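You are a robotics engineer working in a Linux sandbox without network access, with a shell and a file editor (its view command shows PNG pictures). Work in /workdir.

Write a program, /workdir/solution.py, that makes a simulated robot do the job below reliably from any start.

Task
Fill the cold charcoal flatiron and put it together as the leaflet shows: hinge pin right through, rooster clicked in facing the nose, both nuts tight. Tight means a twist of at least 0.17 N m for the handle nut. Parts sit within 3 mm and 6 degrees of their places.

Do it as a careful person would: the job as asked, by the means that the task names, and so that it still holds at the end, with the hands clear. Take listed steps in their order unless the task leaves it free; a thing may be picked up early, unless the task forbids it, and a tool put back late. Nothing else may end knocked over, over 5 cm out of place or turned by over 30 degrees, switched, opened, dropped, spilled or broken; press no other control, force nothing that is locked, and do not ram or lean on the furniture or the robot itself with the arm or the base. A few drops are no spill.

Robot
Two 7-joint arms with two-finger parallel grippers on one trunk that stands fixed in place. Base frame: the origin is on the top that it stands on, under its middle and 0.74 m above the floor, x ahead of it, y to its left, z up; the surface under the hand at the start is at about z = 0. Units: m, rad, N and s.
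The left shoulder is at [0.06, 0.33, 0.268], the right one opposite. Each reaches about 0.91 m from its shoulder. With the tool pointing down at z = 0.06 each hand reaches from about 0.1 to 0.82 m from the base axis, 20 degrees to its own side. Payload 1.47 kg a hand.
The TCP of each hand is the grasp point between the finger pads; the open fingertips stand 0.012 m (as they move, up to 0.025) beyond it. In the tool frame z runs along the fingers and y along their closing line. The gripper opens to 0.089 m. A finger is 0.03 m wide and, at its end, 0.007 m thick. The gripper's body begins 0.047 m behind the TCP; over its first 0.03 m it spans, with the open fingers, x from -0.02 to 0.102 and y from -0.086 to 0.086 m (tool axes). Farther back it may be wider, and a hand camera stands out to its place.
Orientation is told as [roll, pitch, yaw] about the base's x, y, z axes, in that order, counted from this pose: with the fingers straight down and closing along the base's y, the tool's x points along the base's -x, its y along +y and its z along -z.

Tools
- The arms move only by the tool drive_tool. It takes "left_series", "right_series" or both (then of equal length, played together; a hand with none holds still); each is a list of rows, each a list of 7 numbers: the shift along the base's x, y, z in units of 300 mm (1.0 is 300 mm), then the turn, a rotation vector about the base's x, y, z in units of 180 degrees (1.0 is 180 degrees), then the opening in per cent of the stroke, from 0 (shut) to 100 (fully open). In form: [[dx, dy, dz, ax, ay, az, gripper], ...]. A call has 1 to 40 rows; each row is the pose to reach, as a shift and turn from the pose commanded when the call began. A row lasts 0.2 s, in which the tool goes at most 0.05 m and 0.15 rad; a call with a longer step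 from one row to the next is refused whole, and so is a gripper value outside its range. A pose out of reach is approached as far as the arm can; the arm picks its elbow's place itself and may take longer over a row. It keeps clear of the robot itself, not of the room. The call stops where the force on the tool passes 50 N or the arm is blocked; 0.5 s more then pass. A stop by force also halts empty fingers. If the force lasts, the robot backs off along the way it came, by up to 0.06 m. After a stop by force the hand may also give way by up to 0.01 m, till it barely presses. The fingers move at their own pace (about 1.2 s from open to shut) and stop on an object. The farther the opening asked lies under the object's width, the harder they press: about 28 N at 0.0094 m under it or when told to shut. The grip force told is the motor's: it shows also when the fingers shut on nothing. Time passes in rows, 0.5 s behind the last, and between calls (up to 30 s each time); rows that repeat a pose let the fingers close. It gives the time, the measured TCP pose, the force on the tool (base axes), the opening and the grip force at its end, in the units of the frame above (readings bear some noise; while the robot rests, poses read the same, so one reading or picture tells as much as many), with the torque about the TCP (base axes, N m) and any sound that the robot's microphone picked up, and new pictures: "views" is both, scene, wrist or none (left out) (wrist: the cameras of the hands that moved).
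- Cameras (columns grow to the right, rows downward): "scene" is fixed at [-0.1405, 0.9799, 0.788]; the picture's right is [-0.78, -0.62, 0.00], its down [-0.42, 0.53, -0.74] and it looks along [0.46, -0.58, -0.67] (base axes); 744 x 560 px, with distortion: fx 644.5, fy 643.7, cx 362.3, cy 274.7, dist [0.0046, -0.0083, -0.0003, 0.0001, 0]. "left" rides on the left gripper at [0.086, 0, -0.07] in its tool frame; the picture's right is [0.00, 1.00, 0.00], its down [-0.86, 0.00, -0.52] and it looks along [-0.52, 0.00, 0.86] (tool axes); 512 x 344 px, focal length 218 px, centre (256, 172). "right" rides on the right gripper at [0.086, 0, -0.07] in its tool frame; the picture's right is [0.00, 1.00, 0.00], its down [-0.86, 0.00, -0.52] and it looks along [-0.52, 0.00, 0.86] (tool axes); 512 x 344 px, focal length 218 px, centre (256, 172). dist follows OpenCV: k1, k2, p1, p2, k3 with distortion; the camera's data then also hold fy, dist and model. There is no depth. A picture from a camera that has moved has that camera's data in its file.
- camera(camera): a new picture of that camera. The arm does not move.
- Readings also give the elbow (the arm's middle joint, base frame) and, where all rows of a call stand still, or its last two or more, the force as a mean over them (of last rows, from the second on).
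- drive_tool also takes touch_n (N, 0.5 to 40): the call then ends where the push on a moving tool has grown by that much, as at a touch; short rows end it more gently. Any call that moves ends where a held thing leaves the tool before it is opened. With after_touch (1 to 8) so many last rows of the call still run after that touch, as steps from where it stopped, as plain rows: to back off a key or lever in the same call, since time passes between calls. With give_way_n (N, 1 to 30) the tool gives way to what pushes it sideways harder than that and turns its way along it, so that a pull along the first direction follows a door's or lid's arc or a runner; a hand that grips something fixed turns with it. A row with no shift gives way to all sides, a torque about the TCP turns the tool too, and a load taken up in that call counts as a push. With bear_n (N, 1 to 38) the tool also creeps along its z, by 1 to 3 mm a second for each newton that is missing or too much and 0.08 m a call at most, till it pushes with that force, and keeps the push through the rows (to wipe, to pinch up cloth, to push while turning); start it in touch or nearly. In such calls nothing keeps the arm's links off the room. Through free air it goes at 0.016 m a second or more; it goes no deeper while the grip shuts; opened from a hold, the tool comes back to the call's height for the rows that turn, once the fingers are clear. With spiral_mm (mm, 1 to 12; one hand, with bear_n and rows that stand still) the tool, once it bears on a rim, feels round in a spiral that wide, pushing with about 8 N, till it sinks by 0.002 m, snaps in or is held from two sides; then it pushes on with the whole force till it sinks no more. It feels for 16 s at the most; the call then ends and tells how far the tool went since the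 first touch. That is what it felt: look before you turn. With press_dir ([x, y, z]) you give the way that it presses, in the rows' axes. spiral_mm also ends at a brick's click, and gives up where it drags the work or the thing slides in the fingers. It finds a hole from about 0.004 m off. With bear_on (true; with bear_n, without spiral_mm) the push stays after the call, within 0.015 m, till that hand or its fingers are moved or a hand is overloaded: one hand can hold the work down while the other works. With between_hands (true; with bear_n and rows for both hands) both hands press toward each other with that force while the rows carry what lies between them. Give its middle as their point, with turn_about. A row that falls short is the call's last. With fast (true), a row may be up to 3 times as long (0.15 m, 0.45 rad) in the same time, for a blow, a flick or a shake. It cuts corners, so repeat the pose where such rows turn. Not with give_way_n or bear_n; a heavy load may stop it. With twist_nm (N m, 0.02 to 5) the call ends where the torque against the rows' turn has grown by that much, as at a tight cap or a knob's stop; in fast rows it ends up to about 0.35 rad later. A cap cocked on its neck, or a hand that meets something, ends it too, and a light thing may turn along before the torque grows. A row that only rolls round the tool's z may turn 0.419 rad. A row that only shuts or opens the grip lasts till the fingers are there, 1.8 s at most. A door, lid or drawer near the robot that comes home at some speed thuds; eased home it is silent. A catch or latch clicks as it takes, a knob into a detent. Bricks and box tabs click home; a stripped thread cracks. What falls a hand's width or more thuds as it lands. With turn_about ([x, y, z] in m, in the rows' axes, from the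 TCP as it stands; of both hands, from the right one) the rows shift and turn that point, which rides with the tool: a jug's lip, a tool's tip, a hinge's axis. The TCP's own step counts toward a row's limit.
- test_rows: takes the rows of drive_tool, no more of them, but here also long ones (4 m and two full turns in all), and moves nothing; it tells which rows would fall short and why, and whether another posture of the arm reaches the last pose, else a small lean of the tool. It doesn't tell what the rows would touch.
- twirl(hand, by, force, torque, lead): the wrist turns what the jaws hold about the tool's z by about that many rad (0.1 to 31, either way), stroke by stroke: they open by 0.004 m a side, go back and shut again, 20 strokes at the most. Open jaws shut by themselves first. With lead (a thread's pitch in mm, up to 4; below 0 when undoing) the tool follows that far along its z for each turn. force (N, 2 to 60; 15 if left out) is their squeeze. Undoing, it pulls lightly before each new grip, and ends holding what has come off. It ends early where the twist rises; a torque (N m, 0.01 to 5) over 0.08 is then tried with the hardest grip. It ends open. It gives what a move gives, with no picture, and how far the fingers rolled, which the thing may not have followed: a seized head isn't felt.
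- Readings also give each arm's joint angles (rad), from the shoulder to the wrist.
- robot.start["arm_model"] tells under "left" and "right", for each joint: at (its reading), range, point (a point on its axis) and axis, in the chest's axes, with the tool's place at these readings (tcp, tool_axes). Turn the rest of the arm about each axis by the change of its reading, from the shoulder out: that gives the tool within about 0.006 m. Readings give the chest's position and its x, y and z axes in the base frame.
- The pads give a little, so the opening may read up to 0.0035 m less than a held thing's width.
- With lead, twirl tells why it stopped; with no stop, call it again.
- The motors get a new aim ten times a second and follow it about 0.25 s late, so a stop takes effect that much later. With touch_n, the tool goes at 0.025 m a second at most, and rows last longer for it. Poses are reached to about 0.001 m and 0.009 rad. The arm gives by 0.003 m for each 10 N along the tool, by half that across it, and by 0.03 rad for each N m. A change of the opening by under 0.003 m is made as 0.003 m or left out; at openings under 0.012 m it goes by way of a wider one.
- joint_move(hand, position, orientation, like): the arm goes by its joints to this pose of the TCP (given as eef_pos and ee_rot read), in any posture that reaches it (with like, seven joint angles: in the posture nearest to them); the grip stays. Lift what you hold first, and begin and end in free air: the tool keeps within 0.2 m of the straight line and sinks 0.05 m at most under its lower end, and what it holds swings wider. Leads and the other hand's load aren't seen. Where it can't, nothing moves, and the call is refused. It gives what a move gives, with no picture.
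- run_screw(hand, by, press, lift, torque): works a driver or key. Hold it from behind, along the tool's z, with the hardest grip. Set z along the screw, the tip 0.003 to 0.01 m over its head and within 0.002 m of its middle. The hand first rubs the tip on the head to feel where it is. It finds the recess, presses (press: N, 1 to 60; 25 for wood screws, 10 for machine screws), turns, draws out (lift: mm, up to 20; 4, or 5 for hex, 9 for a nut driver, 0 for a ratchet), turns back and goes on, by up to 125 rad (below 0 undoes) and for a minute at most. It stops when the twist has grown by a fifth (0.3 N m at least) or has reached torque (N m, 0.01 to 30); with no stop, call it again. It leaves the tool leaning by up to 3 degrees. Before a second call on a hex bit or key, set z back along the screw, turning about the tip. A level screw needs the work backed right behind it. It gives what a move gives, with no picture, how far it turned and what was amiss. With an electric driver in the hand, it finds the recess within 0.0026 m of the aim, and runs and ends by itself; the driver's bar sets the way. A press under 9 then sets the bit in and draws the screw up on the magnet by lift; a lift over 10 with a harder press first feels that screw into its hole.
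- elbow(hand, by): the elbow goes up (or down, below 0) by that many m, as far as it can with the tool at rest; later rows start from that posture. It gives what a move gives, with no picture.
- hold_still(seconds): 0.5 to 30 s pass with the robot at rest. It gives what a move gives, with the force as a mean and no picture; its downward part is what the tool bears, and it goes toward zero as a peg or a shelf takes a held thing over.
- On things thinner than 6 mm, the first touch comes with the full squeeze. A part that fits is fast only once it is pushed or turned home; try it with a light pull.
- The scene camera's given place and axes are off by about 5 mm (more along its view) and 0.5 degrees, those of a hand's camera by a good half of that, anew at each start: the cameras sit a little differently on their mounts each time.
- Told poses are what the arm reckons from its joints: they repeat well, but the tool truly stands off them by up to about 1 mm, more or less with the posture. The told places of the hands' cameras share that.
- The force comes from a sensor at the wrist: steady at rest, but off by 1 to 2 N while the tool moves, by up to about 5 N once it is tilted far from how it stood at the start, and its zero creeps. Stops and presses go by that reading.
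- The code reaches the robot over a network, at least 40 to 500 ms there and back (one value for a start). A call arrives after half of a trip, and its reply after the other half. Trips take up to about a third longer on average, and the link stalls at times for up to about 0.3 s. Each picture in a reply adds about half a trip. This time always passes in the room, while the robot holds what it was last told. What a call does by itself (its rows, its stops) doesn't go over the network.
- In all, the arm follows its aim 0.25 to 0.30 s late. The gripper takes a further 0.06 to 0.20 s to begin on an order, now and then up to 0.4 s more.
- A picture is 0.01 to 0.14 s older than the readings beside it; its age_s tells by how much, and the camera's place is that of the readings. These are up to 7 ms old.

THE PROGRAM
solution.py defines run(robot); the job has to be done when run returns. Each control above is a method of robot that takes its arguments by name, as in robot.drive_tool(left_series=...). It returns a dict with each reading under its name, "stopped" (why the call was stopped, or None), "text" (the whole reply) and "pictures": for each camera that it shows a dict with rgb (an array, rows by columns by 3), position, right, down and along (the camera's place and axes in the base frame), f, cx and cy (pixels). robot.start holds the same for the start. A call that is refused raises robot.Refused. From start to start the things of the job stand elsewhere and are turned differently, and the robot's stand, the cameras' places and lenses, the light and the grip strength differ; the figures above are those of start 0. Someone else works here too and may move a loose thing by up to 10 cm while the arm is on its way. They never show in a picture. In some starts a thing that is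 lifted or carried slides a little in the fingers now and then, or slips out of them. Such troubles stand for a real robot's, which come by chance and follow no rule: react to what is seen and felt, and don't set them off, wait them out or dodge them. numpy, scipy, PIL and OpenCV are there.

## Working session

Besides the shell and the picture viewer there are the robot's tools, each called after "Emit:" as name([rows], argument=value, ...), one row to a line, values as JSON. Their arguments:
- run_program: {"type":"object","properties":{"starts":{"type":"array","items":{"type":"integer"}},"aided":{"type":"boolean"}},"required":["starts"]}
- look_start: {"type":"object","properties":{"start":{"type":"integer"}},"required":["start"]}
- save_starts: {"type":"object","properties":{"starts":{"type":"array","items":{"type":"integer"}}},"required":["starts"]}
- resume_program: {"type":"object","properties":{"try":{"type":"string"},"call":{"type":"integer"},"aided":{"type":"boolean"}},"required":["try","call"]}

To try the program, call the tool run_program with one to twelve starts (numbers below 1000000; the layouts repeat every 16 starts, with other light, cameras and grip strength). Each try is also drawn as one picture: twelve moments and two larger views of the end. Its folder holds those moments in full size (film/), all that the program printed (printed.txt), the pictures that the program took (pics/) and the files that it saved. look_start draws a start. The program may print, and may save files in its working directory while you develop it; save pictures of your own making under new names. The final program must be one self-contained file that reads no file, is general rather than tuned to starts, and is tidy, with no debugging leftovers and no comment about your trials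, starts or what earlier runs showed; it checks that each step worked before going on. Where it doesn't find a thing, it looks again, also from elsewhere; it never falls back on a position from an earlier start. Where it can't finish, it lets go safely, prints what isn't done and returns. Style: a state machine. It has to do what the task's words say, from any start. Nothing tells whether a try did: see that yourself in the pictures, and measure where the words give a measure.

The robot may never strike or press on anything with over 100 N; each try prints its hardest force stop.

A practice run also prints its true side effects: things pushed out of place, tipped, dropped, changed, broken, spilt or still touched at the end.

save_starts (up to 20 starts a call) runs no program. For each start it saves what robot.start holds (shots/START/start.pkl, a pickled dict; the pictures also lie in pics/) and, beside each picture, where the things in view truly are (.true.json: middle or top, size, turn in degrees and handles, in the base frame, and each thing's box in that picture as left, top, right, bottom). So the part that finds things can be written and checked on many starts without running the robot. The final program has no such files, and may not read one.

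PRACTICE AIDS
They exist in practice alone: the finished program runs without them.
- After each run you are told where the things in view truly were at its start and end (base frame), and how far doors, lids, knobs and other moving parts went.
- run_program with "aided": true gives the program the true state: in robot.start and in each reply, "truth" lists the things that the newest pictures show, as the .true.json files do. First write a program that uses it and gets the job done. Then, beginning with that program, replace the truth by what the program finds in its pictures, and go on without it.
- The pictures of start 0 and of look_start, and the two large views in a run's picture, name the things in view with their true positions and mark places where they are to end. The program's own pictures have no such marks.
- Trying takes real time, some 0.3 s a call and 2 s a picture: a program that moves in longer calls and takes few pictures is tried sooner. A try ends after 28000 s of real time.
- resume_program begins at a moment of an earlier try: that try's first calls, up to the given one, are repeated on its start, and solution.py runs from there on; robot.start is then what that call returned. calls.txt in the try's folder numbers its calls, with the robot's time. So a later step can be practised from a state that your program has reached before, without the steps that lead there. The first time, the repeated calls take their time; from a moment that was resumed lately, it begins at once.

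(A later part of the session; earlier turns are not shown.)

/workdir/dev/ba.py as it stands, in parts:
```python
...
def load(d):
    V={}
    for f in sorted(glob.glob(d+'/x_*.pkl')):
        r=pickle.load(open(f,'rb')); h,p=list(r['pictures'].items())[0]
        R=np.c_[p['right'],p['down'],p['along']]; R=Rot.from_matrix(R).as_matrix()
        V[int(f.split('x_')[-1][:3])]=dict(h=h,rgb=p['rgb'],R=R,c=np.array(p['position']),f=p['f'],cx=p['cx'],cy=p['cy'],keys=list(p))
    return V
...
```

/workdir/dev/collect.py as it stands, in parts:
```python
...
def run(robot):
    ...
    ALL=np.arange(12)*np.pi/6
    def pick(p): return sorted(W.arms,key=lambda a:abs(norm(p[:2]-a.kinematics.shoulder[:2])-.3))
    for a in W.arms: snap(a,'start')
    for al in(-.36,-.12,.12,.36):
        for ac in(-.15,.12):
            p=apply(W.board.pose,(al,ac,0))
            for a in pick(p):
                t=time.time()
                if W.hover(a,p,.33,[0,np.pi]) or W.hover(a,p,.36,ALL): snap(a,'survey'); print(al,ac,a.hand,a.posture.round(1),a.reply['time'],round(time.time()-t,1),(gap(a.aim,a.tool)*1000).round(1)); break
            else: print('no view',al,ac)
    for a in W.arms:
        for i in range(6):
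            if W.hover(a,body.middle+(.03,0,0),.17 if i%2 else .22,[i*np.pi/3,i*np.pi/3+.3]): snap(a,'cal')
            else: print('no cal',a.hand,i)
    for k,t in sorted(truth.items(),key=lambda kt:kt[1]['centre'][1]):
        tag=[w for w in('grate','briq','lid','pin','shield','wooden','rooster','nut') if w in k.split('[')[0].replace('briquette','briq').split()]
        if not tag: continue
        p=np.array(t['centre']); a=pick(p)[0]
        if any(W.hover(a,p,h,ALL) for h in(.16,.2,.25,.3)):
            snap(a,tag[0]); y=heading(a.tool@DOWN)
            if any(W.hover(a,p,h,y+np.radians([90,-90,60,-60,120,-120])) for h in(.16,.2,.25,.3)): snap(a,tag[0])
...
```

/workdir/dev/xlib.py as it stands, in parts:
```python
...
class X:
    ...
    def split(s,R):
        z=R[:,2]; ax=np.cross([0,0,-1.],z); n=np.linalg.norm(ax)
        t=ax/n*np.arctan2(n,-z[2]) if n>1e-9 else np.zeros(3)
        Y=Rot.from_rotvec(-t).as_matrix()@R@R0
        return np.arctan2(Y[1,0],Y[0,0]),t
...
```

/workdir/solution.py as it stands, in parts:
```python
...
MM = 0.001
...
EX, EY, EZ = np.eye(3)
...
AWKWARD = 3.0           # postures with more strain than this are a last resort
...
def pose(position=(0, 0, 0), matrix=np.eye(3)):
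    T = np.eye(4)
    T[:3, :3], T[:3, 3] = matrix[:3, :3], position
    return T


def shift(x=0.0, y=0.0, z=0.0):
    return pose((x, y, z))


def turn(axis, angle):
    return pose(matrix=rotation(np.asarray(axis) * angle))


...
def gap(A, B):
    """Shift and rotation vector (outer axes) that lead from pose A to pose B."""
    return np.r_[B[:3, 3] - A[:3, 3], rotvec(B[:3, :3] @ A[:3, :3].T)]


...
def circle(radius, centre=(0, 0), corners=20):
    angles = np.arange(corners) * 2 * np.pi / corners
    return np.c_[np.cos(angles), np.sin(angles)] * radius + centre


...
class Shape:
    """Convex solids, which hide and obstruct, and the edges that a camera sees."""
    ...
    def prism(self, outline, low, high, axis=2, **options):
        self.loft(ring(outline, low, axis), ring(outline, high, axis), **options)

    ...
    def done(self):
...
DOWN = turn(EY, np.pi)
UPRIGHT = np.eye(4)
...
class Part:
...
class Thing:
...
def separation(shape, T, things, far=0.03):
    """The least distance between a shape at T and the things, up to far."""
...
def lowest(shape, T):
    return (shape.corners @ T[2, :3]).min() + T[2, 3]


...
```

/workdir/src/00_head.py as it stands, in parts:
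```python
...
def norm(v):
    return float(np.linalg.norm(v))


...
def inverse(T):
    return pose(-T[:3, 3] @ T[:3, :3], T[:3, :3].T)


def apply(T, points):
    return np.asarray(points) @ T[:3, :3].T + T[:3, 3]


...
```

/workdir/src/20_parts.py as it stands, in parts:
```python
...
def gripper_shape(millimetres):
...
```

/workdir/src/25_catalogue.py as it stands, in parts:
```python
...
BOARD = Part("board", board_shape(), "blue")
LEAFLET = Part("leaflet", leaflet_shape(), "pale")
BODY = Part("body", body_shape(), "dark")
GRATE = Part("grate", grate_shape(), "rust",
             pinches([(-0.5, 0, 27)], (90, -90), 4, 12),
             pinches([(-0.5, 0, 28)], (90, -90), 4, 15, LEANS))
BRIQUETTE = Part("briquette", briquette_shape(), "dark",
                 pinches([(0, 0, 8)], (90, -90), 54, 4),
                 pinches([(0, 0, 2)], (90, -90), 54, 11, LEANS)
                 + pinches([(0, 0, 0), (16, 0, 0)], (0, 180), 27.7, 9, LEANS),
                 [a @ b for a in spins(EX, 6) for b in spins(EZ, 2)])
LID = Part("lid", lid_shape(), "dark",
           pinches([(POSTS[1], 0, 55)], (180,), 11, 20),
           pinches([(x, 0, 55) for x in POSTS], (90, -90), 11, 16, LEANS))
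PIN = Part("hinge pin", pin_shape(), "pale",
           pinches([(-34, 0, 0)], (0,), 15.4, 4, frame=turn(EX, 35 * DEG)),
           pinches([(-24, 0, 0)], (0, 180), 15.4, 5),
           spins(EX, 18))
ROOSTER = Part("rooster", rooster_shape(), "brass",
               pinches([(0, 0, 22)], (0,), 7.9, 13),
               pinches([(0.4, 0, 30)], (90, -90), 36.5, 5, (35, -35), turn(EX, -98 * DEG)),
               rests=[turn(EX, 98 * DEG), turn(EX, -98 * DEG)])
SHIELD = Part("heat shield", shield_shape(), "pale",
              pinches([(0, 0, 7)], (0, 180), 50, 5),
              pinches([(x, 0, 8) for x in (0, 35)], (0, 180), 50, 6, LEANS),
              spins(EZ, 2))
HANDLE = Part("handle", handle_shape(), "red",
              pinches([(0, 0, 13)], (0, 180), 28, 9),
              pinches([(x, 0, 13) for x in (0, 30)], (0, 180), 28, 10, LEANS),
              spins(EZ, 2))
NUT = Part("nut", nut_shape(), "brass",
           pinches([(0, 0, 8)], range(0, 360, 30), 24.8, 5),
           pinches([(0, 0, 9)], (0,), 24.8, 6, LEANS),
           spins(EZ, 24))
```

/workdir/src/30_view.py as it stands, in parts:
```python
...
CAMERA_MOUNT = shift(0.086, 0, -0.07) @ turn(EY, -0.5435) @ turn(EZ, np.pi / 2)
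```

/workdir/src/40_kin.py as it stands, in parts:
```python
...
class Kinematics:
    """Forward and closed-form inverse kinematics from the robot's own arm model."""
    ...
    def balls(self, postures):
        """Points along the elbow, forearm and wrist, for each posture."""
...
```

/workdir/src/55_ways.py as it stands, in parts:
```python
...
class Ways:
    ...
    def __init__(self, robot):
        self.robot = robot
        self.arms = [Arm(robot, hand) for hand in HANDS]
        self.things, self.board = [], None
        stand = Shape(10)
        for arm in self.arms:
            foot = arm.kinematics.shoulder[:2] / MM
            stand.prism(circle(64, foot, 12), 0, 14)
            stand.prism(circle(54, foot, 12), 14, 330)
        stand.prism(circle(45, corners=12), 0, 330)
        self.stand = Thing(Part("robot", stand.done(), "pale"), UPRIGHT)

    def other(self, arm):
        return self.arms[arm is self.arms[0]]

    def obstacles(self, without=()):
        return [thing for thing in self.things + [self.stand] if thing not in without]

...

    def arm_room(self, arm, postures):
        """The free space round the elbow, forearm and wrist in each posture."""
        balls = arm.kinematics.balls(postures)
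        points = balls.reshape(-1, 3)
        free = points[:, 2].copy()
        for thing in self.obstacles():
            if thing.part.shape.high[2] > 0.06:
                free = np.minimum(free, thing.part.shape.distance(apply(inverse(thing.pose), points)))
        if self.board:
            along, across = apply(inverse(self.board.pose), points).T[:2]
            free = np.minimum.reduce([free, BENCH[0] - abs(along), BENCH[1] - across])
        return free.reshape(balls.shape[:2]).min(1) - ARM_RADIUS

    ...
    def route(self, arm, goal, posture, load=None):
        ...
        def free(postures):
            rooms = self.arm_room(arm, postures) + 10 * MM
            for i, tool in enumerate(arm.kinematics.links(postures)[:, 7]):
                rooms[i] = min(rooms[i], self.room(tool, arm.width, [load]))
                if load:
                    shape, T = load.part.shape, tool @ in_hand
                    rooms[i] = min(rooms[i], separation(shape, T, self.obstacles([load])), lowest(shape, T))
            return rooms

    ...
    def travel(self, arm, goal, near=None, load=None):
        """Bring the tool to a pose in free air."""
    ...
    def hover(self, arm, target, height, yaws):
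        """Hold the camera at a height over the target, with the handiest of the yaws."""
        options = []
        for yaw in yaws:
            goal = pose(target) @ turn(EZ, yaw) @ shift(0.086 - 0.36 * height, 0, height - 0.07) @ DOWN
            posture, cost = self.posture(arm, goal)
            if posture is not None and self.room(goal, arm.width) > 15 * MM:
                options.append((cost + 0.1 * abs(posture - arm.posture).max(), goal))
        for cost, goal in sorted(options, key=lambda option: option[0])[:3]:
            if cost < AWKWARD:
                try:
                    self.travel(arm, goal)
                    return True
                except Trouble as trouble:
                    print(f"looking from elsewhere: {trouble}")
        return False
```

```bash
cd /workdir; cat > dev/lib.py <<'EOF'
import glob,sys,pickle,time,os
sys.path.insert(0,'/workdir/dev')
for _f in sorted(glob.glob('/workdir/src/*.py')): exec(compile(open(_f).read(),_f,'exec'))
np.set_printoptions(precision=2,suppress=True,linewidth=170)
def save(rows,f='/tmp/a.png'):
    R=[]
    for r in rows:
        h=max(i.shape[0] for i in r); R.append(np.hstack([np.pad(i,((0,h-i.shape[0]),(0,2),(0,0))) for i in r]))
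    w=max(i.shape[1] for i in R); cv2.imwrite(f,np.vstack([np.pad(i,((0,2),(0,w-i.shape[1]),(0,0))) for i in R])[...,::-1])
def grid(L,c): save([L[i:i+c] for i in range(0,len(L),c)])
EOF
cat > /tmp/s.py <<'EOF'
exec(open('dev/lib.py').read())
o=pickle.load(open(glob.glob('runs/021*/self.pkl')[0],'rb')); s=pickle.load(open('shots/10/start.pkl','rb'))
F=[];Y=[];H=[]
for h,T,q,t,*_ in o:
    if 'at its end' in t: continue
    K=Kinematics(s,h); b=K.balls(q)[0]; g=apply(T,gripper_shape(89).skin); cam=gripper_shape(89).skin[:,0]>.05
    def d(P,c,top): return np.hypot(np.linalg.norm(P[:,:2]-c,axis=1),np.maximum(0,P[:,2]-top)).min()
    F.append([d(g[cam],(.06,.33),.3),d(g[~cam],(.06,.33),.3),d(b[4:],(.06,.33),.3),d(g,(0,0),1),d(b,(0,0),1),T[2,3]]); Y.append(0 if 'every' in t else 1 if 'body' in t else 2); H.append((h,'another' in t))
F=np.array(F);Y=np.array(Y);left=np.array([h=='left' for h,_ in H]); an=np.array([a for _,a in H])
m=np.minimum.reduce([F[:,0],F[:,1],F[:,2]-.055]); p=np.minimum(F[:,3],F[:,4]-.055)
def hist(v,sel,y):
    for a in np.arange(.03,.2,.01):
        k=sel&(v>=a)&(v<a+.01); print(f'{a:.2f}:{(Y[k]==y).sum()}/{k.sum()}',end=' ')
    print()
hist(m,left,1); hist(m,~left&(Y!=1),2); hist(p,~left&(Y!=2),1); hist(p,left&(m>.11),1)
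k=(Y>0)&(m>np.where(left,.095,.14))&(p>.08)
idx=[i for i,x in enumerate(o) if 'at its end' not in x[3]]
for i in np.nonzero(k)[0]: print(H[i],Y[i],F[i],o[idx[i]][1][:2,3],o[idx[i]][2].round(1)[:6])
EOF
python3 /tmp/s.py
```

```text
0.03:14/14 0.04:17/19 0.05:10/19 0.06:8/24 0.07:1/22 0.08:3/33 0.09:1/30 0.10:2/30 0.11:0/19 0.12:1/25 0.13:0/22 0.14:0/18 0.15:1/15 0.16:0/14 0.17:0/8 0.18:0/3 0.19:0/2 
0.03:5/5 0.04:3/3 0.05:10/10 0.06:11/12 0.07:12/12 0.08:5/5 0.09:7/11 0.10:5/10 0.11:5/5 0.12:3/11 0.13:1/11 0.14:0/10 0.15:0/5 0.16:0/7 0.17:0/4 0.18:2/9 0.19:0/9 
0.03:1/2 0.04:0/4 0.05:3/12 0.06:2/15 0.07:2/13 0.08:1/18 0.09:1/16 0.10:2/20 0.11:2/22 0.12:3/14 0.13:2/19 0.14:1/9 0.15:0/12 0.16:0/15 0.17:1/10 0.18:0/9 0.19:0/6 
0.03:0/2 0.04:0/2 0.05:0/0 0.06:0/4 0.07:0/3 0.08:0/3 0.09:0/5 0.10:0/3 0.11:0/5 0.12:0/3 0.13:0/2 0.14:0/3 0.15:0/6 0.16:0/5 0.17:0/5 0.18:0/3 0.19:0/4 
('left', True) 1 [0.12 0.16 0.21 0.22 0.36 0.04] [0.22 0.14] [ 0.   0.4 -0.1  2.8 -1.9 -0.7]
('left', True) 1 [0.23 0.14 0.16 0.13 0.28 0.1 ] [0.15 0.1 ] [-0.2 -0.   0.5  3.  -1.9 -0.8]
('left', True) 1 [0.25 0.15 0.21 0.39 0.34 0.04] [0.27 0.39] [ 0.2  0.1  0.1  2.7  2.4 -0.5]
('right', True) 1 [0.25 0.21 0.27 0.2  0.18 0.19] [0.27 0.11] [ 1.2  0.3  0.   1.7 -0.2  1.4]
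('right', True) 1 [0.19 0.17 0.26 0.28 0.18 0.19] [0.29 0.25] [ 1.2  0.6  0.   1.4 -0.   1.2]
('right', True) 1 [0.32 0.27 0.36 0.15 0.21 0.04] [0.25 0.03] [ 1.1  0.2 -0.1  2.5  0.   0.5]
('right', True) 1 [0.46 0.37 0.46 0.21 0.27 0.1 ] [ 0.27 -0.08] [ 1.2 -0.3 -0.4  2.7 -0.2  0.7]
('right', True) 1 [0.22 0.2  0.32 0.18 0.19 0.27] [0.25 0.13] [ 0.9  0.1  0.3  1.8 -0.   1.2]
('right', True) 1 [0.29 0.19 0.29 0.1  0.14 0.27] [0.15 0.1 ] [ 2.1 -0.2 -0.7  2.1 -0.1  1.2]
('right', True) 1 [0.29 0.19 0.27 0.12 0.15 0.1 ] [0.18 0.09] [ 1.1  0.1  0.1  2.3 -0.   0.7]
('right', True) 1 [0.27 0.22 0.22 0.18 0.16 0.19] [0.28 0.05] [ 1.3  0.4  0.   1.7 -0.4  1.6]
('right', True) 1 [0.25 0.17 0.26 0.18 0.18 0.1 ] [0.24 0.15] [ 1.2  0.3  0.   2.  -0.   0.8]
('right', True) 1 [0.22 0.14 0.23 0.24 0.23 0.04] [0.26 0.22] [ 0.9  0.7  0.4  1.7 -0.3  0.8]
```

```bash
cd /workdir; python3 - <<'EOF'
p='src/55_ways.py'; s=open(p).read()
a=s.index("        stand = Shape(10)"); b=s.index("    def other(self")
s=s[:a]+"        self.stands = {arm: self.stand(arm) for arm in self.arms}\n\n"+s[b:]
a=s.index("    def obstacles("); b=s.index("    def arm_room(")
s=s[:a]+'''    def stand(self, arm):
        """The robot's columns, with the berth that the controller makes this arm give them."""
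        s = Shape(10)
        s.prism(circle(68, arm.kinematics.shoulder[:2] / MM, 16), 0, 330)
        s.prism(circle(132, self.other(arm).kinematics.shoulder[:2] / MM, 16), 0, 380)
        s.prism(circle(50, corners=12), 0, 330)
        return Thing(Part("robot", s.done(), "pale"), UPRIGHT)

    def obstacles(self, without=()):
        return [thing for thing in self.things if thing not in without]

    def room(self, arm, tool, opening, without=()):
        """The free space round the gripper."""
        shape = gripper_shape(round(opening / MM))
        berth = separation(shape, tool, [self.stands[arm]])
        return min(separation(shape, tool, self.obstacles(without)), lowest(shape, tool),
                   berth + 15 * MM if berth > 4 * MM else -MM)

'''+s[b:]
s=s.replace("for thing in self.obstacles():\n            if thing.part.shape.high","for thing in self.things + [self.stands[arm]]:\n            if thing.part.shape.high")
s=s.replace("self.room(tool, arm.width, [load])","self.room(arm, tool, arm.width, [load])")
a=s.index("        options = []\n        for yaw in yaws"); b=s.index("        for cost, goal in sorted")
s=s[:a]+'''        options = []
        for yaw, lean in product(yaws, np.radians([0, 15, 30])):
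            goal = (pose(target) @ turn(EZ, yaw) @ turn(EY, -lean)
                    @ shift(0.086 - 0.36 * height, 0, height - 0.07) @ DOWN)
            posture, cost = self.posture(arm, goal)
            if cost < AWKWARD and self.room(arm, goal, arm.width) > 15 * MM:
                options.append((cost + 3 * lean + 0.1 * abs(posture - arm.posture).max(), goal))
        for _, goal in sorted(options, key=lambda option: option[0])[:3]:
            try:
                self.travel(arm, goal)
                return True
            except Trouble as trouble:
                print(f"looking from elsewhere: {trouble}")
        return False
'''
open(p,'w').write(s)
p='dev/collect.py'; s=open(p).read()
s=s.replace("; print(al,ac,a.hand,a.posture.round(1),a.reply['time'],round(time.time()-t,1),(gap(a.aim,a.tool)*1000).round(1))","")
s=s.replace("body.middle+(.03,0,0)","body.middle+(.04,0,0)")
open(p,'w').write(s)
EOF
cat src/*.py dev/collect.py > solution.py
```

```text
(no output)
```

Emit:
run_program(starts=[0,1,4,6,9,12,13,15], aided=true)

```text
start 0: the program ran to its end; ended at 129 s after 93 calls; force stops 0; side effects: none; picture: runs/022_start0/film.png
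truly, at the start (base frame, m): fire grate middle [0.198, 0.595, 0.023], turned -53.0 degrees; charcoal briquette middle [0.301, 0.739, 0.012], turned -30.0 degrees; charcoal briquette middle [0.46, 0.432, 0.021], turned -84.0 degrees; charcoal briquette middle [0.452, 0.631, 0.021], turned 77.0 degrees; flatiron lid middle [0.24, 0.026, 0.061], turned 58.0 degrees; hinge pin middle [0.422, 0.145, 0.026], turned -90.0 degrees; heat shield middle [0.417, 0.252, 0.015], turned 110.0 degrees; wooden handle middle [0.377, 0.025, 0.02], turned -90.0 degrees; rooster latch middle [0.496, 0.576, 0.008], turned 14.0 degrees; handle nut middle [0.419, 0.041, 0.016], turned 175.0 degrees; handle nut middle [0.54, -0.014, 0.007], turned -116.0 degrees; flatiron body middle [0.292, 0.3, 0.05], turned -90.0 degrees; charcoal flatiron work board middle [0.342, 0.3, 0.017], turned -90.0 degrees; charcoal flatiron leaflet middle [0.616, 0.28, 0.133], turned -86.0 degrees
truly, at the end (base frame, m): fire grate middle [0.198, 0.595, 0.023], turned -53.0 degrees; charcoal briquette middle [0.301, 0.739, 0.012], turned -30.0 degrees; flatiron lid middle [0.24, 0.026, 0.061], turned 58.0 degrees; hinge pin middle [0.422, 0.145, 0.026], turned -90.0 degrees; heat shield middle [0.417, 0.252, 0.015], turned 110.0 degrees; wooden handle middle [0.377, 0.025, 0.02], turned -90.0 degrees; handle nut middle [0.419, 0.041, 0.016], turned 175.0 degrees; handle nut middle [0.54, -0.014, 0.007], turned -116.0 degrees; folded green pouch middle [0.26, 0.9, 0.009], turned -86.0 degrees; folded orange pouch middle [0.16, 0.865, 0.009], turned -96.0 degrees; coiled strap middle [0.06, 0.881, 0.009], turned 90.0 degrees; pink mailer right inner wall middle [0.11, 1.006, 0.002], turned to 0.0 degrees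 (shut 90.0, open 0.0); pink mailer right wall top middle [0.11, 1.04, 0.002], turned to 0.0 degrees (shut 90.0, open 0.0); pink mailer right outer wall middle [0.11, 1.074, 0.002], turned to -0.0 degrees (shut 90.0, open 0.0); pink mailer right front ear middle [0.024, 1.083, 0.002], turned to -0.0 degrees (shut 90.0, open 0.0); flatiron body middle [0.292, 0.3, 0.05], turned -90.0 degrees
truly, parts that move: pink mailer right inner wall turns from 90 (shut) to 0 (open) degrees: 0 at the start, 0 to 0 on the way, 0 at the end; pink mailer right wall top turns from 90 (shut) to 0 (open) degrees: 0 at the start, 0 to 0 on the way, 0 at the end; pink mailer right outer wall turns from 90 (shut) to 0 (open) degrees: -0 at the start, -0 to -0 on the way, -0 at the end; pink mailer right front ear turns from 90 (shut) to 0 (open) degrees: -0 at the start, -0 to -0 on the way, -0 at the end

start 1: the program ran to its end; ended at 119 s after 86 calls; force stops 0; side effects: none; picture: runs/022_start1/film.png
truly, at the start (base frame, m): fire grate middle [0.125, 0.508, 0.023], turned 124.0 degrees; charcoal briquette middle [0.389, 0.717, 0.012], turned 87.0 degrees; charcoal briquette middle [0.424, 0.485, 0.021], turned 101.0 degrees; charcoal briquette middle [0.26, 0.508, 0.021], turned 0.0 degrees; flatiron lid middle [0.13, 0.038, 0.058], turned -99.0 degrees; hinge pin middle [0.372, 0.145, 0.026], turned -90.0 degrees; heat shield middle [0.376, 0.254, 0.015], turned 139.0 degrees; wooden handle middle [0.336, -0.076, 0.02], turned 96.0 degrees; rooster latch middle [0.401, 0.392, 0.017], turned 153.0 degrees; handle nut middle [0.54, 0.048, 0.007], turned 58.0 degrees; handle nut middle [0.488, -0.024, 0.007], turned -156.0 degrees; charcoal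 flatiron leaflet middle [0.578, 0.321, 0.133], turned -89.0 degrees; folded orange pouch middle [0.11, 0.865, 0.009], turned -96.0 degrees; coiled strap middle [0.01, 0.881, 0.009], turned 90.0 degrees; folded green pouch middle [0.21, 0.9, 0.009], turned -86.0 degrees; charcoal flatiron work board middle [0.292, 0.3, 0.017], turned -90.0 degrees
truly, at the end (base frame, m): fire grate middle [0.125, 0.508, 0.023], turned 124.0 degrees; charcoal briquette middle [0.389, 0.717, 0.012], turned 87.0 degrees; charcoal briquette middle [0.424, 0.485, 0.021], turned 101.0 degrees; charcoal briquette middle [0.26, 0.508, 0.021], turned 0.0 degrees; flatiron lid middle [0.13, 0.038, 0.058], turned -99.0 degrees; hinge pin middle [0.372, 0.145, 0.026], turned -90.0 degrees; heat shield middle [0.376, 0.254, 0.015], turned 139.0 degrees; wooden handle middle [0.336, -0.076, 0.02], turned 96.0 degrees; rooster latch middle [0.401, 0.392, 0.017], turned 153.0 degrees; handle nut middle [0.54, 0.048, 0.007], turned 58.0 degrees; handle nut middle [0.488, -0.024, 0.007], turned -156.0 degrees; folded green pouch middle [0.21, 0.9, 0.009], turned -86.0 degrees; folded orange pouch middle [0.11, 0.865, 0.009], turned -96.0 degrees; charcoal flatiron leaflet middle [0.578, 0.321, 0.133], turned -89.0 degrees; charcoal flatiron work board middle [0.292, 0.3, 0.017], turned -90.0 degrees; flatiron body middle [0.242, 0.3, 0.05], turned -90.0 degrees
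truly, parts that move: pink mailer right lid wing turns from 90 (shut) to 0 (open) degrees: 0 at the start, 0 to 0 on the way, 0 at the end
no cal right 0
looking from elsewhere: no clear way for the arm
looking from elsewhere: no clear way for the arm
looking from elsewhere: no clear way for the arm
no cal right 2
looking from elsewhere: no clear way for the arm
looking from elsewhere: no clear way for the arm
looking from elsewhere: no clear way for the arm
no cal right 3
looking from elsewhere: no clear way for the arm
looking from elsewhere: no clear way for the arm
no cal right 4
looking from elsewhere: no clear way for the arm
looking from elsewhere: no clear way for the arm
no cal right 5

start 4: the program ran to its end; ended at 159 s after 94 calls; force stops 0; side effects: none; picture: runs/022_start4/film.png
truly, at the start (base frame, m): fire grate middle [0.143, 0.581, 0.023], turned 23.0 degrees; charcoal briquette middle [0.286, 0.623, 0.021], turned 58.0 degrees; charcoal briquette middle [0.374, 0.517, 0.021], turned 11.0 degrees; charcoal briquette middle [0.469, 0.602, 0.012], turned -25.0 degrees; flatiron lid middle [0.196, 0.003, 0.061], turned 95.0 degrees; hinge pin middle [0.372, 0.145, 0.026], turned -90.0 degrees; heat shield middle [0.372, 0.279, 0.015], turned 19.0 degrees; wooden handle middle [0.34, 0.006, 0.02], turned -54.0 degrees; rooster latch middle [0.165, 0.232, 0.017], turned 92.0 degrees; handle nut middle [0.423, 0.078, 0.016], turned 64.0 degrees; handle nut middle [0.523, 0.009, 0.007], turned -106.0 degrees; charcoal flatiron leaflet middle [0.565, 0.3, 0.133], turned -90.0 degrees; flatiron body middle [0.242, 0.299, 0.05], turned -90.0 degrees; charcoal flatiron work board middle [0.292, 0.3, 0.017], turned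 -90.0 degrees
truly, at the end (base frame, m): fire grate middle [0.143, 0.581, 0.023], turned 23.0 degrees; charcoal briquette middle [0.286, 0.623, 0.021], turned 58.0 degrees; charcoal briquette middle [0.374, 0.517, 0.021], turned 11.0 degrees; charcoal briquette middle [0.469, 0.602, 0.012], turned -25.0 degrees; flatiron lid middle [0.196, 0.003, 0.061], turned 95.0 degrees; hinge pin middle [0.372, 0.145, 0.026], turned -90.0 degrees; heat shield middle [0.372, 0.279, 0.015], turned 19.0 degrees; wooden handle middle [0.34, 0.006, 0.02], turned -54.0 degrees; rooster latch middle [0.165, 0.232, 0.017], turned 92.0 degrees; handle nut middle [0.423, 0.078, 0.016], turned 64.0 degrees; handle nut middle [0.523, 0.009, 0.007], turned -106.0 degrees; flatiron body middle [0.242, 0.299, 0.05], turned -90.0 degrees; charcoal flatiron work board middle [0.292, 0.3, 0.017], turned -90.0 degrees; folded orange pouch middle [0.11, 0.865, 0.009], turned -96.0 degrees; coiled strap middle [0.011, 0.881, 0.009], turned 90.0 degrees; charcoal flatiron leaflet middle [0.565, 0.3, 0.133], turned -90.0 degrees
truly, parts that move: pink mailer right inner wall turns from 90 (shut) to 0 (open) degrees: 0 at the start, 0 to 0 on the way, 0 at the end
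no cal right 0
looking from elsewhere: no clear way for the arm
looking from elsewhere: no clear way for the arm
looking from elsewhere: no clear way for the arm
no cal right 2
looking from elsewhere: no clear way for the arm
looking from elsewhere: no clear way for the arm

start 6: the program crashed; ended at 0 s after 0 calls; force stops 0; side effects: none; picture: runs/022_start6/film.png
truly, at the start (base frame, m): fire grate middle [0.21, 0.502, 0.027], turned 42.0 degrees; charcoal briquette middle [0.381, 0.629, 0.021], turned 57.0 degrees; charcoal briquette middle [0.252, 0.655, 0.021], turned -105.0 degrees; charcoal briquette middle [0.415, 0.482, 0.021], turned -35.0 degrees; flatiron lid middle [0.218, -0.026, 0.061], turned -102.0 degrees; hinge pin middle [0.372, 0.145, 0.026], turned -90.0 degrees; heat shield middle [0.409, 0.268, 0.015], turned 85.0 degrees; wooden handle middle [0.541, 0.008, 0.011], turned -163.0 degrees; rooster latch middle [0.16, 0.289, 0.017], turned 50.0 degrees; handle nut middle [0.415, 0.067, 0.016], turned -108.0 degrees; handle nut middle [0.402, 0.012, 0.016], turned -80.0 degrees; folded orange pouch middle [0.11, 0.865, 0.009], turned -96.0 degrees; coiled strap middle [0.01, 0.881, 0.009], turned 90.0 degrees; folded green pouch middle [0.21, 0.9, 0.009], turned -86.0 degrees; pink mailer right inner wall middle [0.06, 1.006, 0.002], turned to 0.0 degrees (shut 90.0, open 0.0); pink mailer right wall top middle [0.06, 1.04, 0.002], turned to 0.0 degrees (shut 90.0, open 0.0)
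truly, at the end (base frame, m): fire grate middle [0.21, 0.502, 0.027], turned 42.0 degrees; charcoal briquette middle [0.381, 0.629, 0.021], turned 57.0 degrees; charcoal briquette middle [0.252, 0.655, 0.021], turned -105.0 degrees; charcoal briquette middle [0.415, 0.482, 0.021], turned -35.0 degrees; flatiron lid middle [0.218, -0.026, 0.061], turned -102.0 degrees; hinge pin middle [0.372, 0.145, 0.026], turned -90.0 degrees; heat shield middle [0.409, 0.268, 0.015], turned 85.0 degrees; wooden handle middle [0.541, 0.008, 0.011], turned -163.0 degrees; rooster latch middle [0.16, 0.289, 0.017], turned 50.0 degrees; handle nut middle [0.415, 0.067, 0.016], turned -108.0 degrees; handle nut middle [0.402, 0.012, 0.016], turned -80.0 degrees; folded orange pouch middle [0.11, 0.865, 0.009], turned -96.0 degrees; coiled strap middle [0.01, 0.881, 0.009], turned 90.0 degrees; folded green pouch middle [0.21, 0.9, 0.009], turned -86.0 degrees; pink mailer right inner wall middle [0.06, 1.006, 0.002], turned to 0.0 degrees (shut 90.0, open 0.0); pink mailer right wall top middle [0.06, 1.04, 0.002], turned to 0.0 degrees (shut 90.0, open 0.0)
truly, parts that move: pink mailer right inner wall turns from 90 (shut) to 0 (open) degrees: 0 at the start, 0 to 0 on the way, 0 at the end; pink mailer right wall top turns from 90 (shut) to 0 (open) degrees: 0 at the start, 0 to 0 on the way, 0 at the end
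Traceback (most recent call last):
  File "solution.py", line 813, in run
    W.things=[W.board,body,Thing(LEAFLET,P('charcoal flatiron leaflet',0))]
                                         ~^^^^^^^^^^^^^^^^^^^^^^^^^^^^^^^
  File "solution.py", line 811, in P
    def P(k,z): t=truth[k]; return pose((*t['centre'][:2],z))@turn(EZ,t['yaw']*DEG)
                  ~~~~~^^^
KeyError: 'charcoal flatiron leaflet'

start 9: the program ran to its end; ended at 137 s after 97 calls; force stops 0; side effects: none; picture: runs/022_start9/film.png
truly, at the start (base frame, m): fire grate middle [0.242, 0.612, 0.024], turned 168.0 degrees; charcoal briquette middle [0.463, 0.534, 0.021], turned 27.0 degrees; charcoal briquette middle [0.181, 0.33, 0.012], turned -178.0 degrees; charcoal briquette middle [0.183, 0.487, 0.017], turned -91.0 degrees; flatiron lid middle [0.27, 0.005, 0.061], turned -106.0 degrees; hinge pin middle [0.422, 0.145, 0.026], turned -90.0 degrees; heat shield middle [0.443, 0.289, 0.015], turned -114.0 degrees; wooden handle middle [0.424, -0.087, 0.016], turned 0.0 degrees; rooster latch middle [0.386, 0.697, 0.01], turned -7.0 degrees; handle nut middle [0.556, 0.024, 0.007], turned 71.0 degrees; handle nut middle [0.421, -0.024, 0.016], turned -166.0 degrees; coiled strap middle [0.061, 0.881, 0.009], turned 90.0 degrees; folded orange pouch middle [0.16, 0.865, 0.009], turned -96.0 degrees; flatiron body middle [0.292, 0.299, 0.05], turned -90.0 degrees; charcoal flatiron leaflet middle [0.615, 0.3, 0.133], turned -90.0 degrees; folded green pouch middle [0.26, 0.9, 0.009], turned -86.0 degrees
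truly, at the end (base frame, m): fire grate middle [0.242, 0.612, 0.024], turned 168.0 degrees; charcoal briquette middle [0.463, 0.534, 0.021], turned 27.0 degrees; charcoal briquette middle [0.183, 0.487, 0.017], turned -91.0 degrees; flatiron lid middle [0.27, 0.005, 0.061], turned -106.0 degrees; hinge pin middle [0.422, 0.145, 0.026], turned -90.0 degrees; heat shield middle [0.443, 0.289, 0.015], turned -114.0 degrees; wooden handle middle [0.424, -0.087, 0.016], turned 0.0 degrees; rooster latch middle [0.386, 0.697, 0.01], turned -7.0 degrees; handle nut middle [0.556, 0.024, 0.007], turned 71.0 degrees; handle nut middle [0.421, -0.024, 0.016], turned -166.0 degrees; folded green pouch middle [0.26, 0.9, 0.009], turned -86.0 degrees; folded orange pouch middle [0.16, 0.865, 0.009], turned -96.0 degrees; coiled strap middle [0.061, 0.881, 0.009], turned 90.0 degrees; pink mailer right lid wing middle [0.283, 1.093, 0.002], turned to 0.0 degrees (shut 90.0, open 0.0); charcoal flatiron work board middle [0.342, 0.3, 0.017], turned -90.0 degrees; pink mailer right inner wall middle [0.11, 1.006, 0.002], turned to 0.0 degrees (shut 90.0, open 0.0)
truly, parts that move: pink mailer right inner wall turns from 90 (shut) to 0 (open) degrees: 0 at the start, 0 to 0 on the way, 0 at the end; pink mailer right lid wing turns from 90 (shut) to 0 (open) degrees: 0 at the start, 0 to 0 on the way, 0 at the end

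start 12: the program ran to its end; ended at 132 s after 88 calls; force stops 0; side effects: none; picture: runs/022_start12/film.png
truly, at the start (base frame, m): fire grate middle [0.222, 0.534, 0.027], turned -90.0 degrees; charcoal briquette middle [0.343, 0.521, 0.021], turned -13.0 degrees; charcoal briquette middle [0.135, 0.51, 0.018], turned -94.0 degrees; charcoal briquette middle [0.056, 0.422, 0.012], turned -2.0 degrees; flatiron lid middle [0.19, 0.006, 0.061], turned -4.0 degrees; hinge pin middle [0.372, 0.145, 0.026], turned -90.0 degrees; heat shield middle [0.357, 0.24, 0.015], turned -108.0 degrees; wooden handle middle [0.374, 0.041, 0.02], turned 51.0 degrees; rooster latch middle [0.317, 0.686, 0.011], turned -5.0 degrees; handle nut middle [0.53, 0.031, 0.007], turned 149.0 degrees; handle nut middle [0.454, -0.106, 0.007], turned -137.0 degrees; folded orange pouch middle [0.11, 0.865, 0.009], turned -96.0 degrees; coiled strap middle [0.011, 0.881, 0.009], turned 90.0 degrees; charcoal flatiron leaflet middle [0.559, 0.351, 0.133], turned -90.0 degrees; folded green pouch middle [0.21, 0.9, 0.009], turned -86.0 degrees
truly, at the end (base frame, m): fire grate middle [0.222, 0.534, 0.027], turned -90.0 degrees; charcoal briquette middle [0.343, 0.521, 0.021], turned -13.0 degrees; charcoal briquette middle [0.135, 0.51, 0.018], turned -94.0 degrees; charcoal briquette middle [0.056, 0.422, 0.012], turned -2.0 degrees; flatiron lid middle [0.19, 0.006, 0.061], turned -4.0 degrees; hinge pin middle [0.372, 0.145, 0.026], turned -90.0 degrees; heat shield middle [0.357, 0.24, 0.015], turned -108.0 degrees; wooden handle middle [0.374, 0.041, 0.02], turned 51.0 degrees; rooster latch middle [0.317, 0.686, 0.011], turned -5.0 degrees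; handle nut middle [0.53, 0.031, 0.007], turned 149.0 degrees; handle nut middle [0.454, -0.106, 0.007], turned -137.0 degrees; charcoal flatiron leaflet middle [0.559, 0.351, 0.133], turned -90.0 degrees; charcoal flatiron work board middle [0.292, 0.3, 0.017], turned -90.0 degrees; flatiron body middle [0.242, 0.299, 0.05], turned -90.0 degrees
truly, parts that move: pink mailer right inner wall turns from 90 (shut) to 0 (open) degrees: 0 at the start, 0 to 0 on the way, 0 at the end
no cal right 0
looking from elsewhere: no clear way for the arm
looking from elsewhere: no clear way for the arm
looking from elsewhere: no clear way for the arm
no cal right 2
looking from elsewhere: no clear way for the arm
looking from elsewhere: no clear way for the arm

start 13: the program ran to its end; ended at 147 s after 94 calls; force stops 0; side effects: none; picture: runs/022_start13/film.png
truly, at the start (base frame, m): fire grate middle [0.255, 0.539, 0.027], turned -173.0 degrees; charcoal briquette middle [0.35, 0.681, 0.019], turned 45.0 degrees; charcoal briquette middle [0.422, 0.577, 0.021], turned 160.0 degrees; charcoal briquette middle [0.124, 0.452, 0.012], turned -34.0 degrees; flatiron lid middle [0.189, -0.007, 0.061], turned 77.0 degrees; hinge pin middle [0.372, 0.145, 0.026], turned -90.0 degrees; heat shield middle [0.378, 0.239, 0.015], turned 13.0 degrees; wooden handle middle [0.349, -0.068, 0.02], turned 159.0 degrees; rooster latch middle [0.441, 0.472, 0.011], turned -119.0 degrees; handle nut middle [0.481, 0.011, 0.007], turned 97.0 degrees; handle nut middle [0.412, 0.002, 0.016], turned -78.0 degrees; folded orange pouch middle [0.11, 0.865, 0.009], turned -96.0 degrees; coiled strap middle [0.01, 0.881, 0.009], turned 90.0 degrees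; charcoal flatiron leaflet middle [0.578, 0.307, 0.133], turned -89.0 degrees; folded green pouch middle [0.21, 0.9, 0.009], turned -86.0 degrees; pink mailer right inner wall middle [0.06, 1.006, 0.002], turned to 0.0 degrees (shut 90.0, open 0.0)
truly, at the end (base frame, m): fire grate middle [0.255, 0.539, 0.027], turned -173.0 degrees; charcoal briquette middle [0.35, 0.681, 0.019], turned 45.0 degrees; charcoal briquette middle [0.422, 0.577, 0.021], turned 160.0 degrees; flatiron lid middle [0.189, -0.007, 0.061], turned 77.0 degrees; hinge pin middle [0.372, 0.145, 0.026], turned -90.0 degrees; heat shield middle [0.378, 0.239, 0.015], turned 13.0 degrees; wooden handle middle [0.349, -0.068, 0.02], turned 159.0 degrees; rooster latch middle [0.441, 0.472, 0.011], turned -119.0 degrees; handle nut middle [0.481, 0.011, 0.007], turned 97.0 degrees; handle nut middle [0.412, 0.002, 0.016], turned -78.0 degrees; folded green pouch middle [0.21, 0.9, 0.009], turned -86.0 degrees; charcoal flatiron work board middle [0.292, 0.3, 0.017], turned -90.0 degrees; flatiron body middle [0.242, 0.3, 0.05], turned -90.0 degrees; charcoal flatiron leaflet middle [0.578, 0.307, 0.133], turned -89.0 degrees
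truly, parts that move: pink mailer right inner wall turns from 90 (shut) to 0 (open) degrees: 0 at the start, 0 to 0 on the way, 0 at the end
no cal right 0
looking from elsewhere: no clear way for the arm
looking from elsewhere: no clear way for the arm
looking from elsewhere: no clear way for the arm
no cal right 2
looking from elsewhere: no clear way for the arm
looking from elsewhere: no clear way for the arm

start 15: the program ran to its end; ended at 146 s after 96 calls; force stops 0; side effects: none; picture: runs/022_start15/film.png
truly, at the start (base frame, m): fire grate middle [0.317, 0.222, 0.027], turned 2.0 degrees; charcoal briquette middle [0.187, 0.295, 0.018], turned -104.0 degrees; charcoal briquette middle [0.463, 0.275, 0.021], turned 67.0 degrees; charcoal briquette middle [0.458, 0.2, 0.021], turned -11.0 degrees; flatiron lid middle [0.151, -0.068, 0.052], turned -86.0 degrees; hinge pin middle [0.422, -0.105, 0.026], turned -90.0 degrees; heat shield middle [0.427, 0.05, 0.015], turned -90.0 degrees; wooden handle middle [0.595, -0.291, 0.011], turned -16.0 degrees; rooster latch middle [0.393, 0.453, 0.008], turned -94.0 degrees; handle nut middle [0.457, -0.149, 0.016], turned 26.0 degrees; handle nut middle [0.491, -0.226, 0.011], turned 41.0 degrees; charcoal flatiron leaflet middle [0.626, 0.041, 0.133], turned -89.0 degrees; flatiron body middle [0.292, 0.05, 0.05], turned -90.0 degrees; charcoal flatiron work board middle [0.342, 0.05, 0.017], turned -90.0 degrees
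truly, at the end (base frame, m): fire grate middle [0.317, 0.222, 0.027], turned 2.0 degrees; charcoal briquette middle [0.187, 0.295, 0.018], turned -104.0 degrees; charcoal briquette middle [0.463, 0.275, 0.021], turned 67.0 degrees; charcoal briquette middle [0.458, 0.2, 0.021], turned -11.0 degrees; flatiron lid middle [0.151, -0.068, 0.052], turned -86.0 degrees; hinge pin middle [0.422, -0.105, 0.026], turned -90.0 degrees; heat shield middle [0.427, 0.05, 0.015], turned -90.0 degrees; wooden handle middle [0.595, -0.291, 0.011], turned -16.0 degrees; rooster latch middle [0.393, 0.453, 0.008], turned -94.0 degrees; handle nut middle [0.457, -0.149, 0.016], turned 26.0 degrees; handle nut middle [0.491, -0.226, 0.011], turned 41.0 degrees; folded green pouch middle [0.26, 0.65, 0.009], turned -86.0 degrees; folded orange pouch middle [0.16, 0.615, 0.009], turned -96.0 degrees; coiled strap middle [0.06, 0.631, 0.009], turned 90.0 degrees; pink mailer right lid wing middle [0.283, 0.843, 0.002], turned to 0.0 degrees (shut 90.0, open 0.0); pink mailer right inner wall middle [0.11, 0.756, 0.002], turned to 0.0 degrees (shut 90.0, open 0.0)
truly, parts that move: pink mailer right inner wall turns from 90 (shut) to 0 (open) degrees: 0 at the start, 0 to 0 on the way, 0 at the end; pink mailer right wall top turns from 90 (shut) to 0 (open) degrees: 0 at the start, 0 to 0 on the way, 0 at the end; pink mailer right lid wing turns from 90 (shut) to 0 (open) degrees: 0 at the start, 0 to 0 on the way, 0 at the end
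```

```bash
cd /workdir; for d in runs/02[2-9]*; do echo $d $(ls $d/v_* | wc -l); done
```

```text
runs/022_start0 44
runs/022_start1 39
runs/022_start12 42
runs/022_start13 42
runs/022_start15 44
runs/022_start4 42
runs/022_start6 0
runs/022_start9 44ls: cannot access 'runs/022_start6/v_*': No such file or directory
```

```bash
cd /workdir; cat >> dev/lib.py <<'EOF'
KIND={'fire grate':GRATE,'charcoal briquette':BRIQUETTE,'flatiron lid':LID,'hinge pin':PIN,'heat shield':SHIELD,'wooden handle':HANDLE,'rooster latch':ROOSTER,'handle nut':NUT,'flatiron body':BODY,'charcoal flatiron work board':BOARD,'charcoal flatiron leaflet':LEAFLET}
def loadrun(d):
    V=[dict(pickle.load(open(f,'rb')),tag=f[:-4].split('_')[-1]) for f in sorted(glob.glob(d+'/v_*.pkl'))]; T={}
    for v in V:
        for t in v['truth']:
            if t['name'] in KIND and not any(u['name']==t['name'] and norm(np.subtract(u['centre'],t['centre']))<.01 for u in T.values()): T[len(T)]=t
    return V,list(T.values())
SETS=[d for d in sorted(glob.glob('/workdir/runs/02[02]_*')) if glob.glob(d+'/v_*')]
EOF
cat > /tmp/c.py <<'EOF'
exec(open('dev/lib.py').read())
import collections; S=collections.defaultdict(list); ims=[]
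for d in SETS:
    V,T=loadrun(d)
    ims+=[cv2.resize(V[i]['pic']['rgb'],None,fx=.6,fy=.6,interpolation=cv2.INTER_AREA) for i in(5,9)]
    for v in V:
        im=cv2.GaussianBlur(v['pic']['rgb'].astype('f'),(0,0),1); L=np.log(im+8); F=np.dstack([L[...,0]-L[...,1],L[...,1]-L[...,2],L.mean(2)])
        E=inverse(v['tool']@CAMERA_MOUNT)
        def at(P,E=E):
            Q=apply(E,np.atleast_2d(P)); uv=(Q[:,:2]/Q[:,2:]*217.9+(255.5,171.5)).round().astype(int); k=(Q[:,2]>0)&(uv>=0).all(1)&(uv<(512,205)).all(1); return F[uv[k,1],uv[k,0]]
        b=[t for t in T if 'board' in t['name']][0]; g=np.random.rand(500,3)*(.28,.75,0)+(b['centre'][0]-.14,b['centre'][1]-.375,.009); B=at(g)
        if len(B)<50: continue
        ref=np.median(B,0); S['board raw'].append(ref); S['finger-board'].append(np.median(np.r_[F[250:290,125:140].reshape(-1,3),F[250:290,372:387].reshape(-1,3)],0)-ref)
        ref=ref*(0,0,1)
        S['table']+=list(at(np.random.rand(5,3)*(.3,.1,0)+(b['centre'][0]-.14,b['centre'][1]+.385,0))-ref)
        for t in T:
            p=np.array(t['centre']); k=KIND[t['name']]
            if k in(BOARD,LEAFLET): continue
            if k is LID: p[2]-=.04
            if k is NUT: p+=(.006,0,.005)
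            S[k.name]+=list(at(p)-ref)
for k,v in S.items(): print(k,len(v),*np.percentile(v,[3,50,97],axis=0).T)
grid(ims,4)
EOF
python3 /tmp/c.py
```

```text
board raw 305 [-0.16 -0.1   0.05] [-0.07  0.02  0.12] [4.41 4.79 5.1 ]
finger-board 305 [0.   0.14 0.18] [-0.04  0.06  0.16] [-1.26 -0.87 -0.36]
table 155 [0.18 0.28 0.36] [0.1  0.31 0.46] [-0.76 -0.36  0.04]
grate 56 [0.29 0.36 0.49] [0.25 0.36 0.54] [-1.53 -0.92 -0.43]
briquette 211 [-0.03  0.03  0.13] [-0.03  0.08  0.18] [-1.22 -0.76 -0.29]
lid 46 [-0.04  0.03  0.14] [0.01 0.08 0.21] [-0.68 -0.21  0.32]
hinge pin 106 [-0.01  0.05  0.17] [0.03 0.14 0.33] [-0.49  0.    0.45]
heat shield 145 [-0.04  0.02  0.13] [0.   0.11 0.24] [0.03 0.3  0.65]
handle 60 [0.1  0.62 0.81] [0.02 0.21 0.38] [-0.7  -0.39  0.39]
rooster 61 [0.07 0.24 0.38] [0.17 0.98 1.28] [-1.4  -0.43  0.28]
nut 135 [0.15 0.3  0.39] [0.45 1.11 1.35] [-1.2 -0.5  0.1]
body 120 [-0.03  0.03  0.13] [0.01 0.09 0.19] [-1.11 -0.22  0.18]
```

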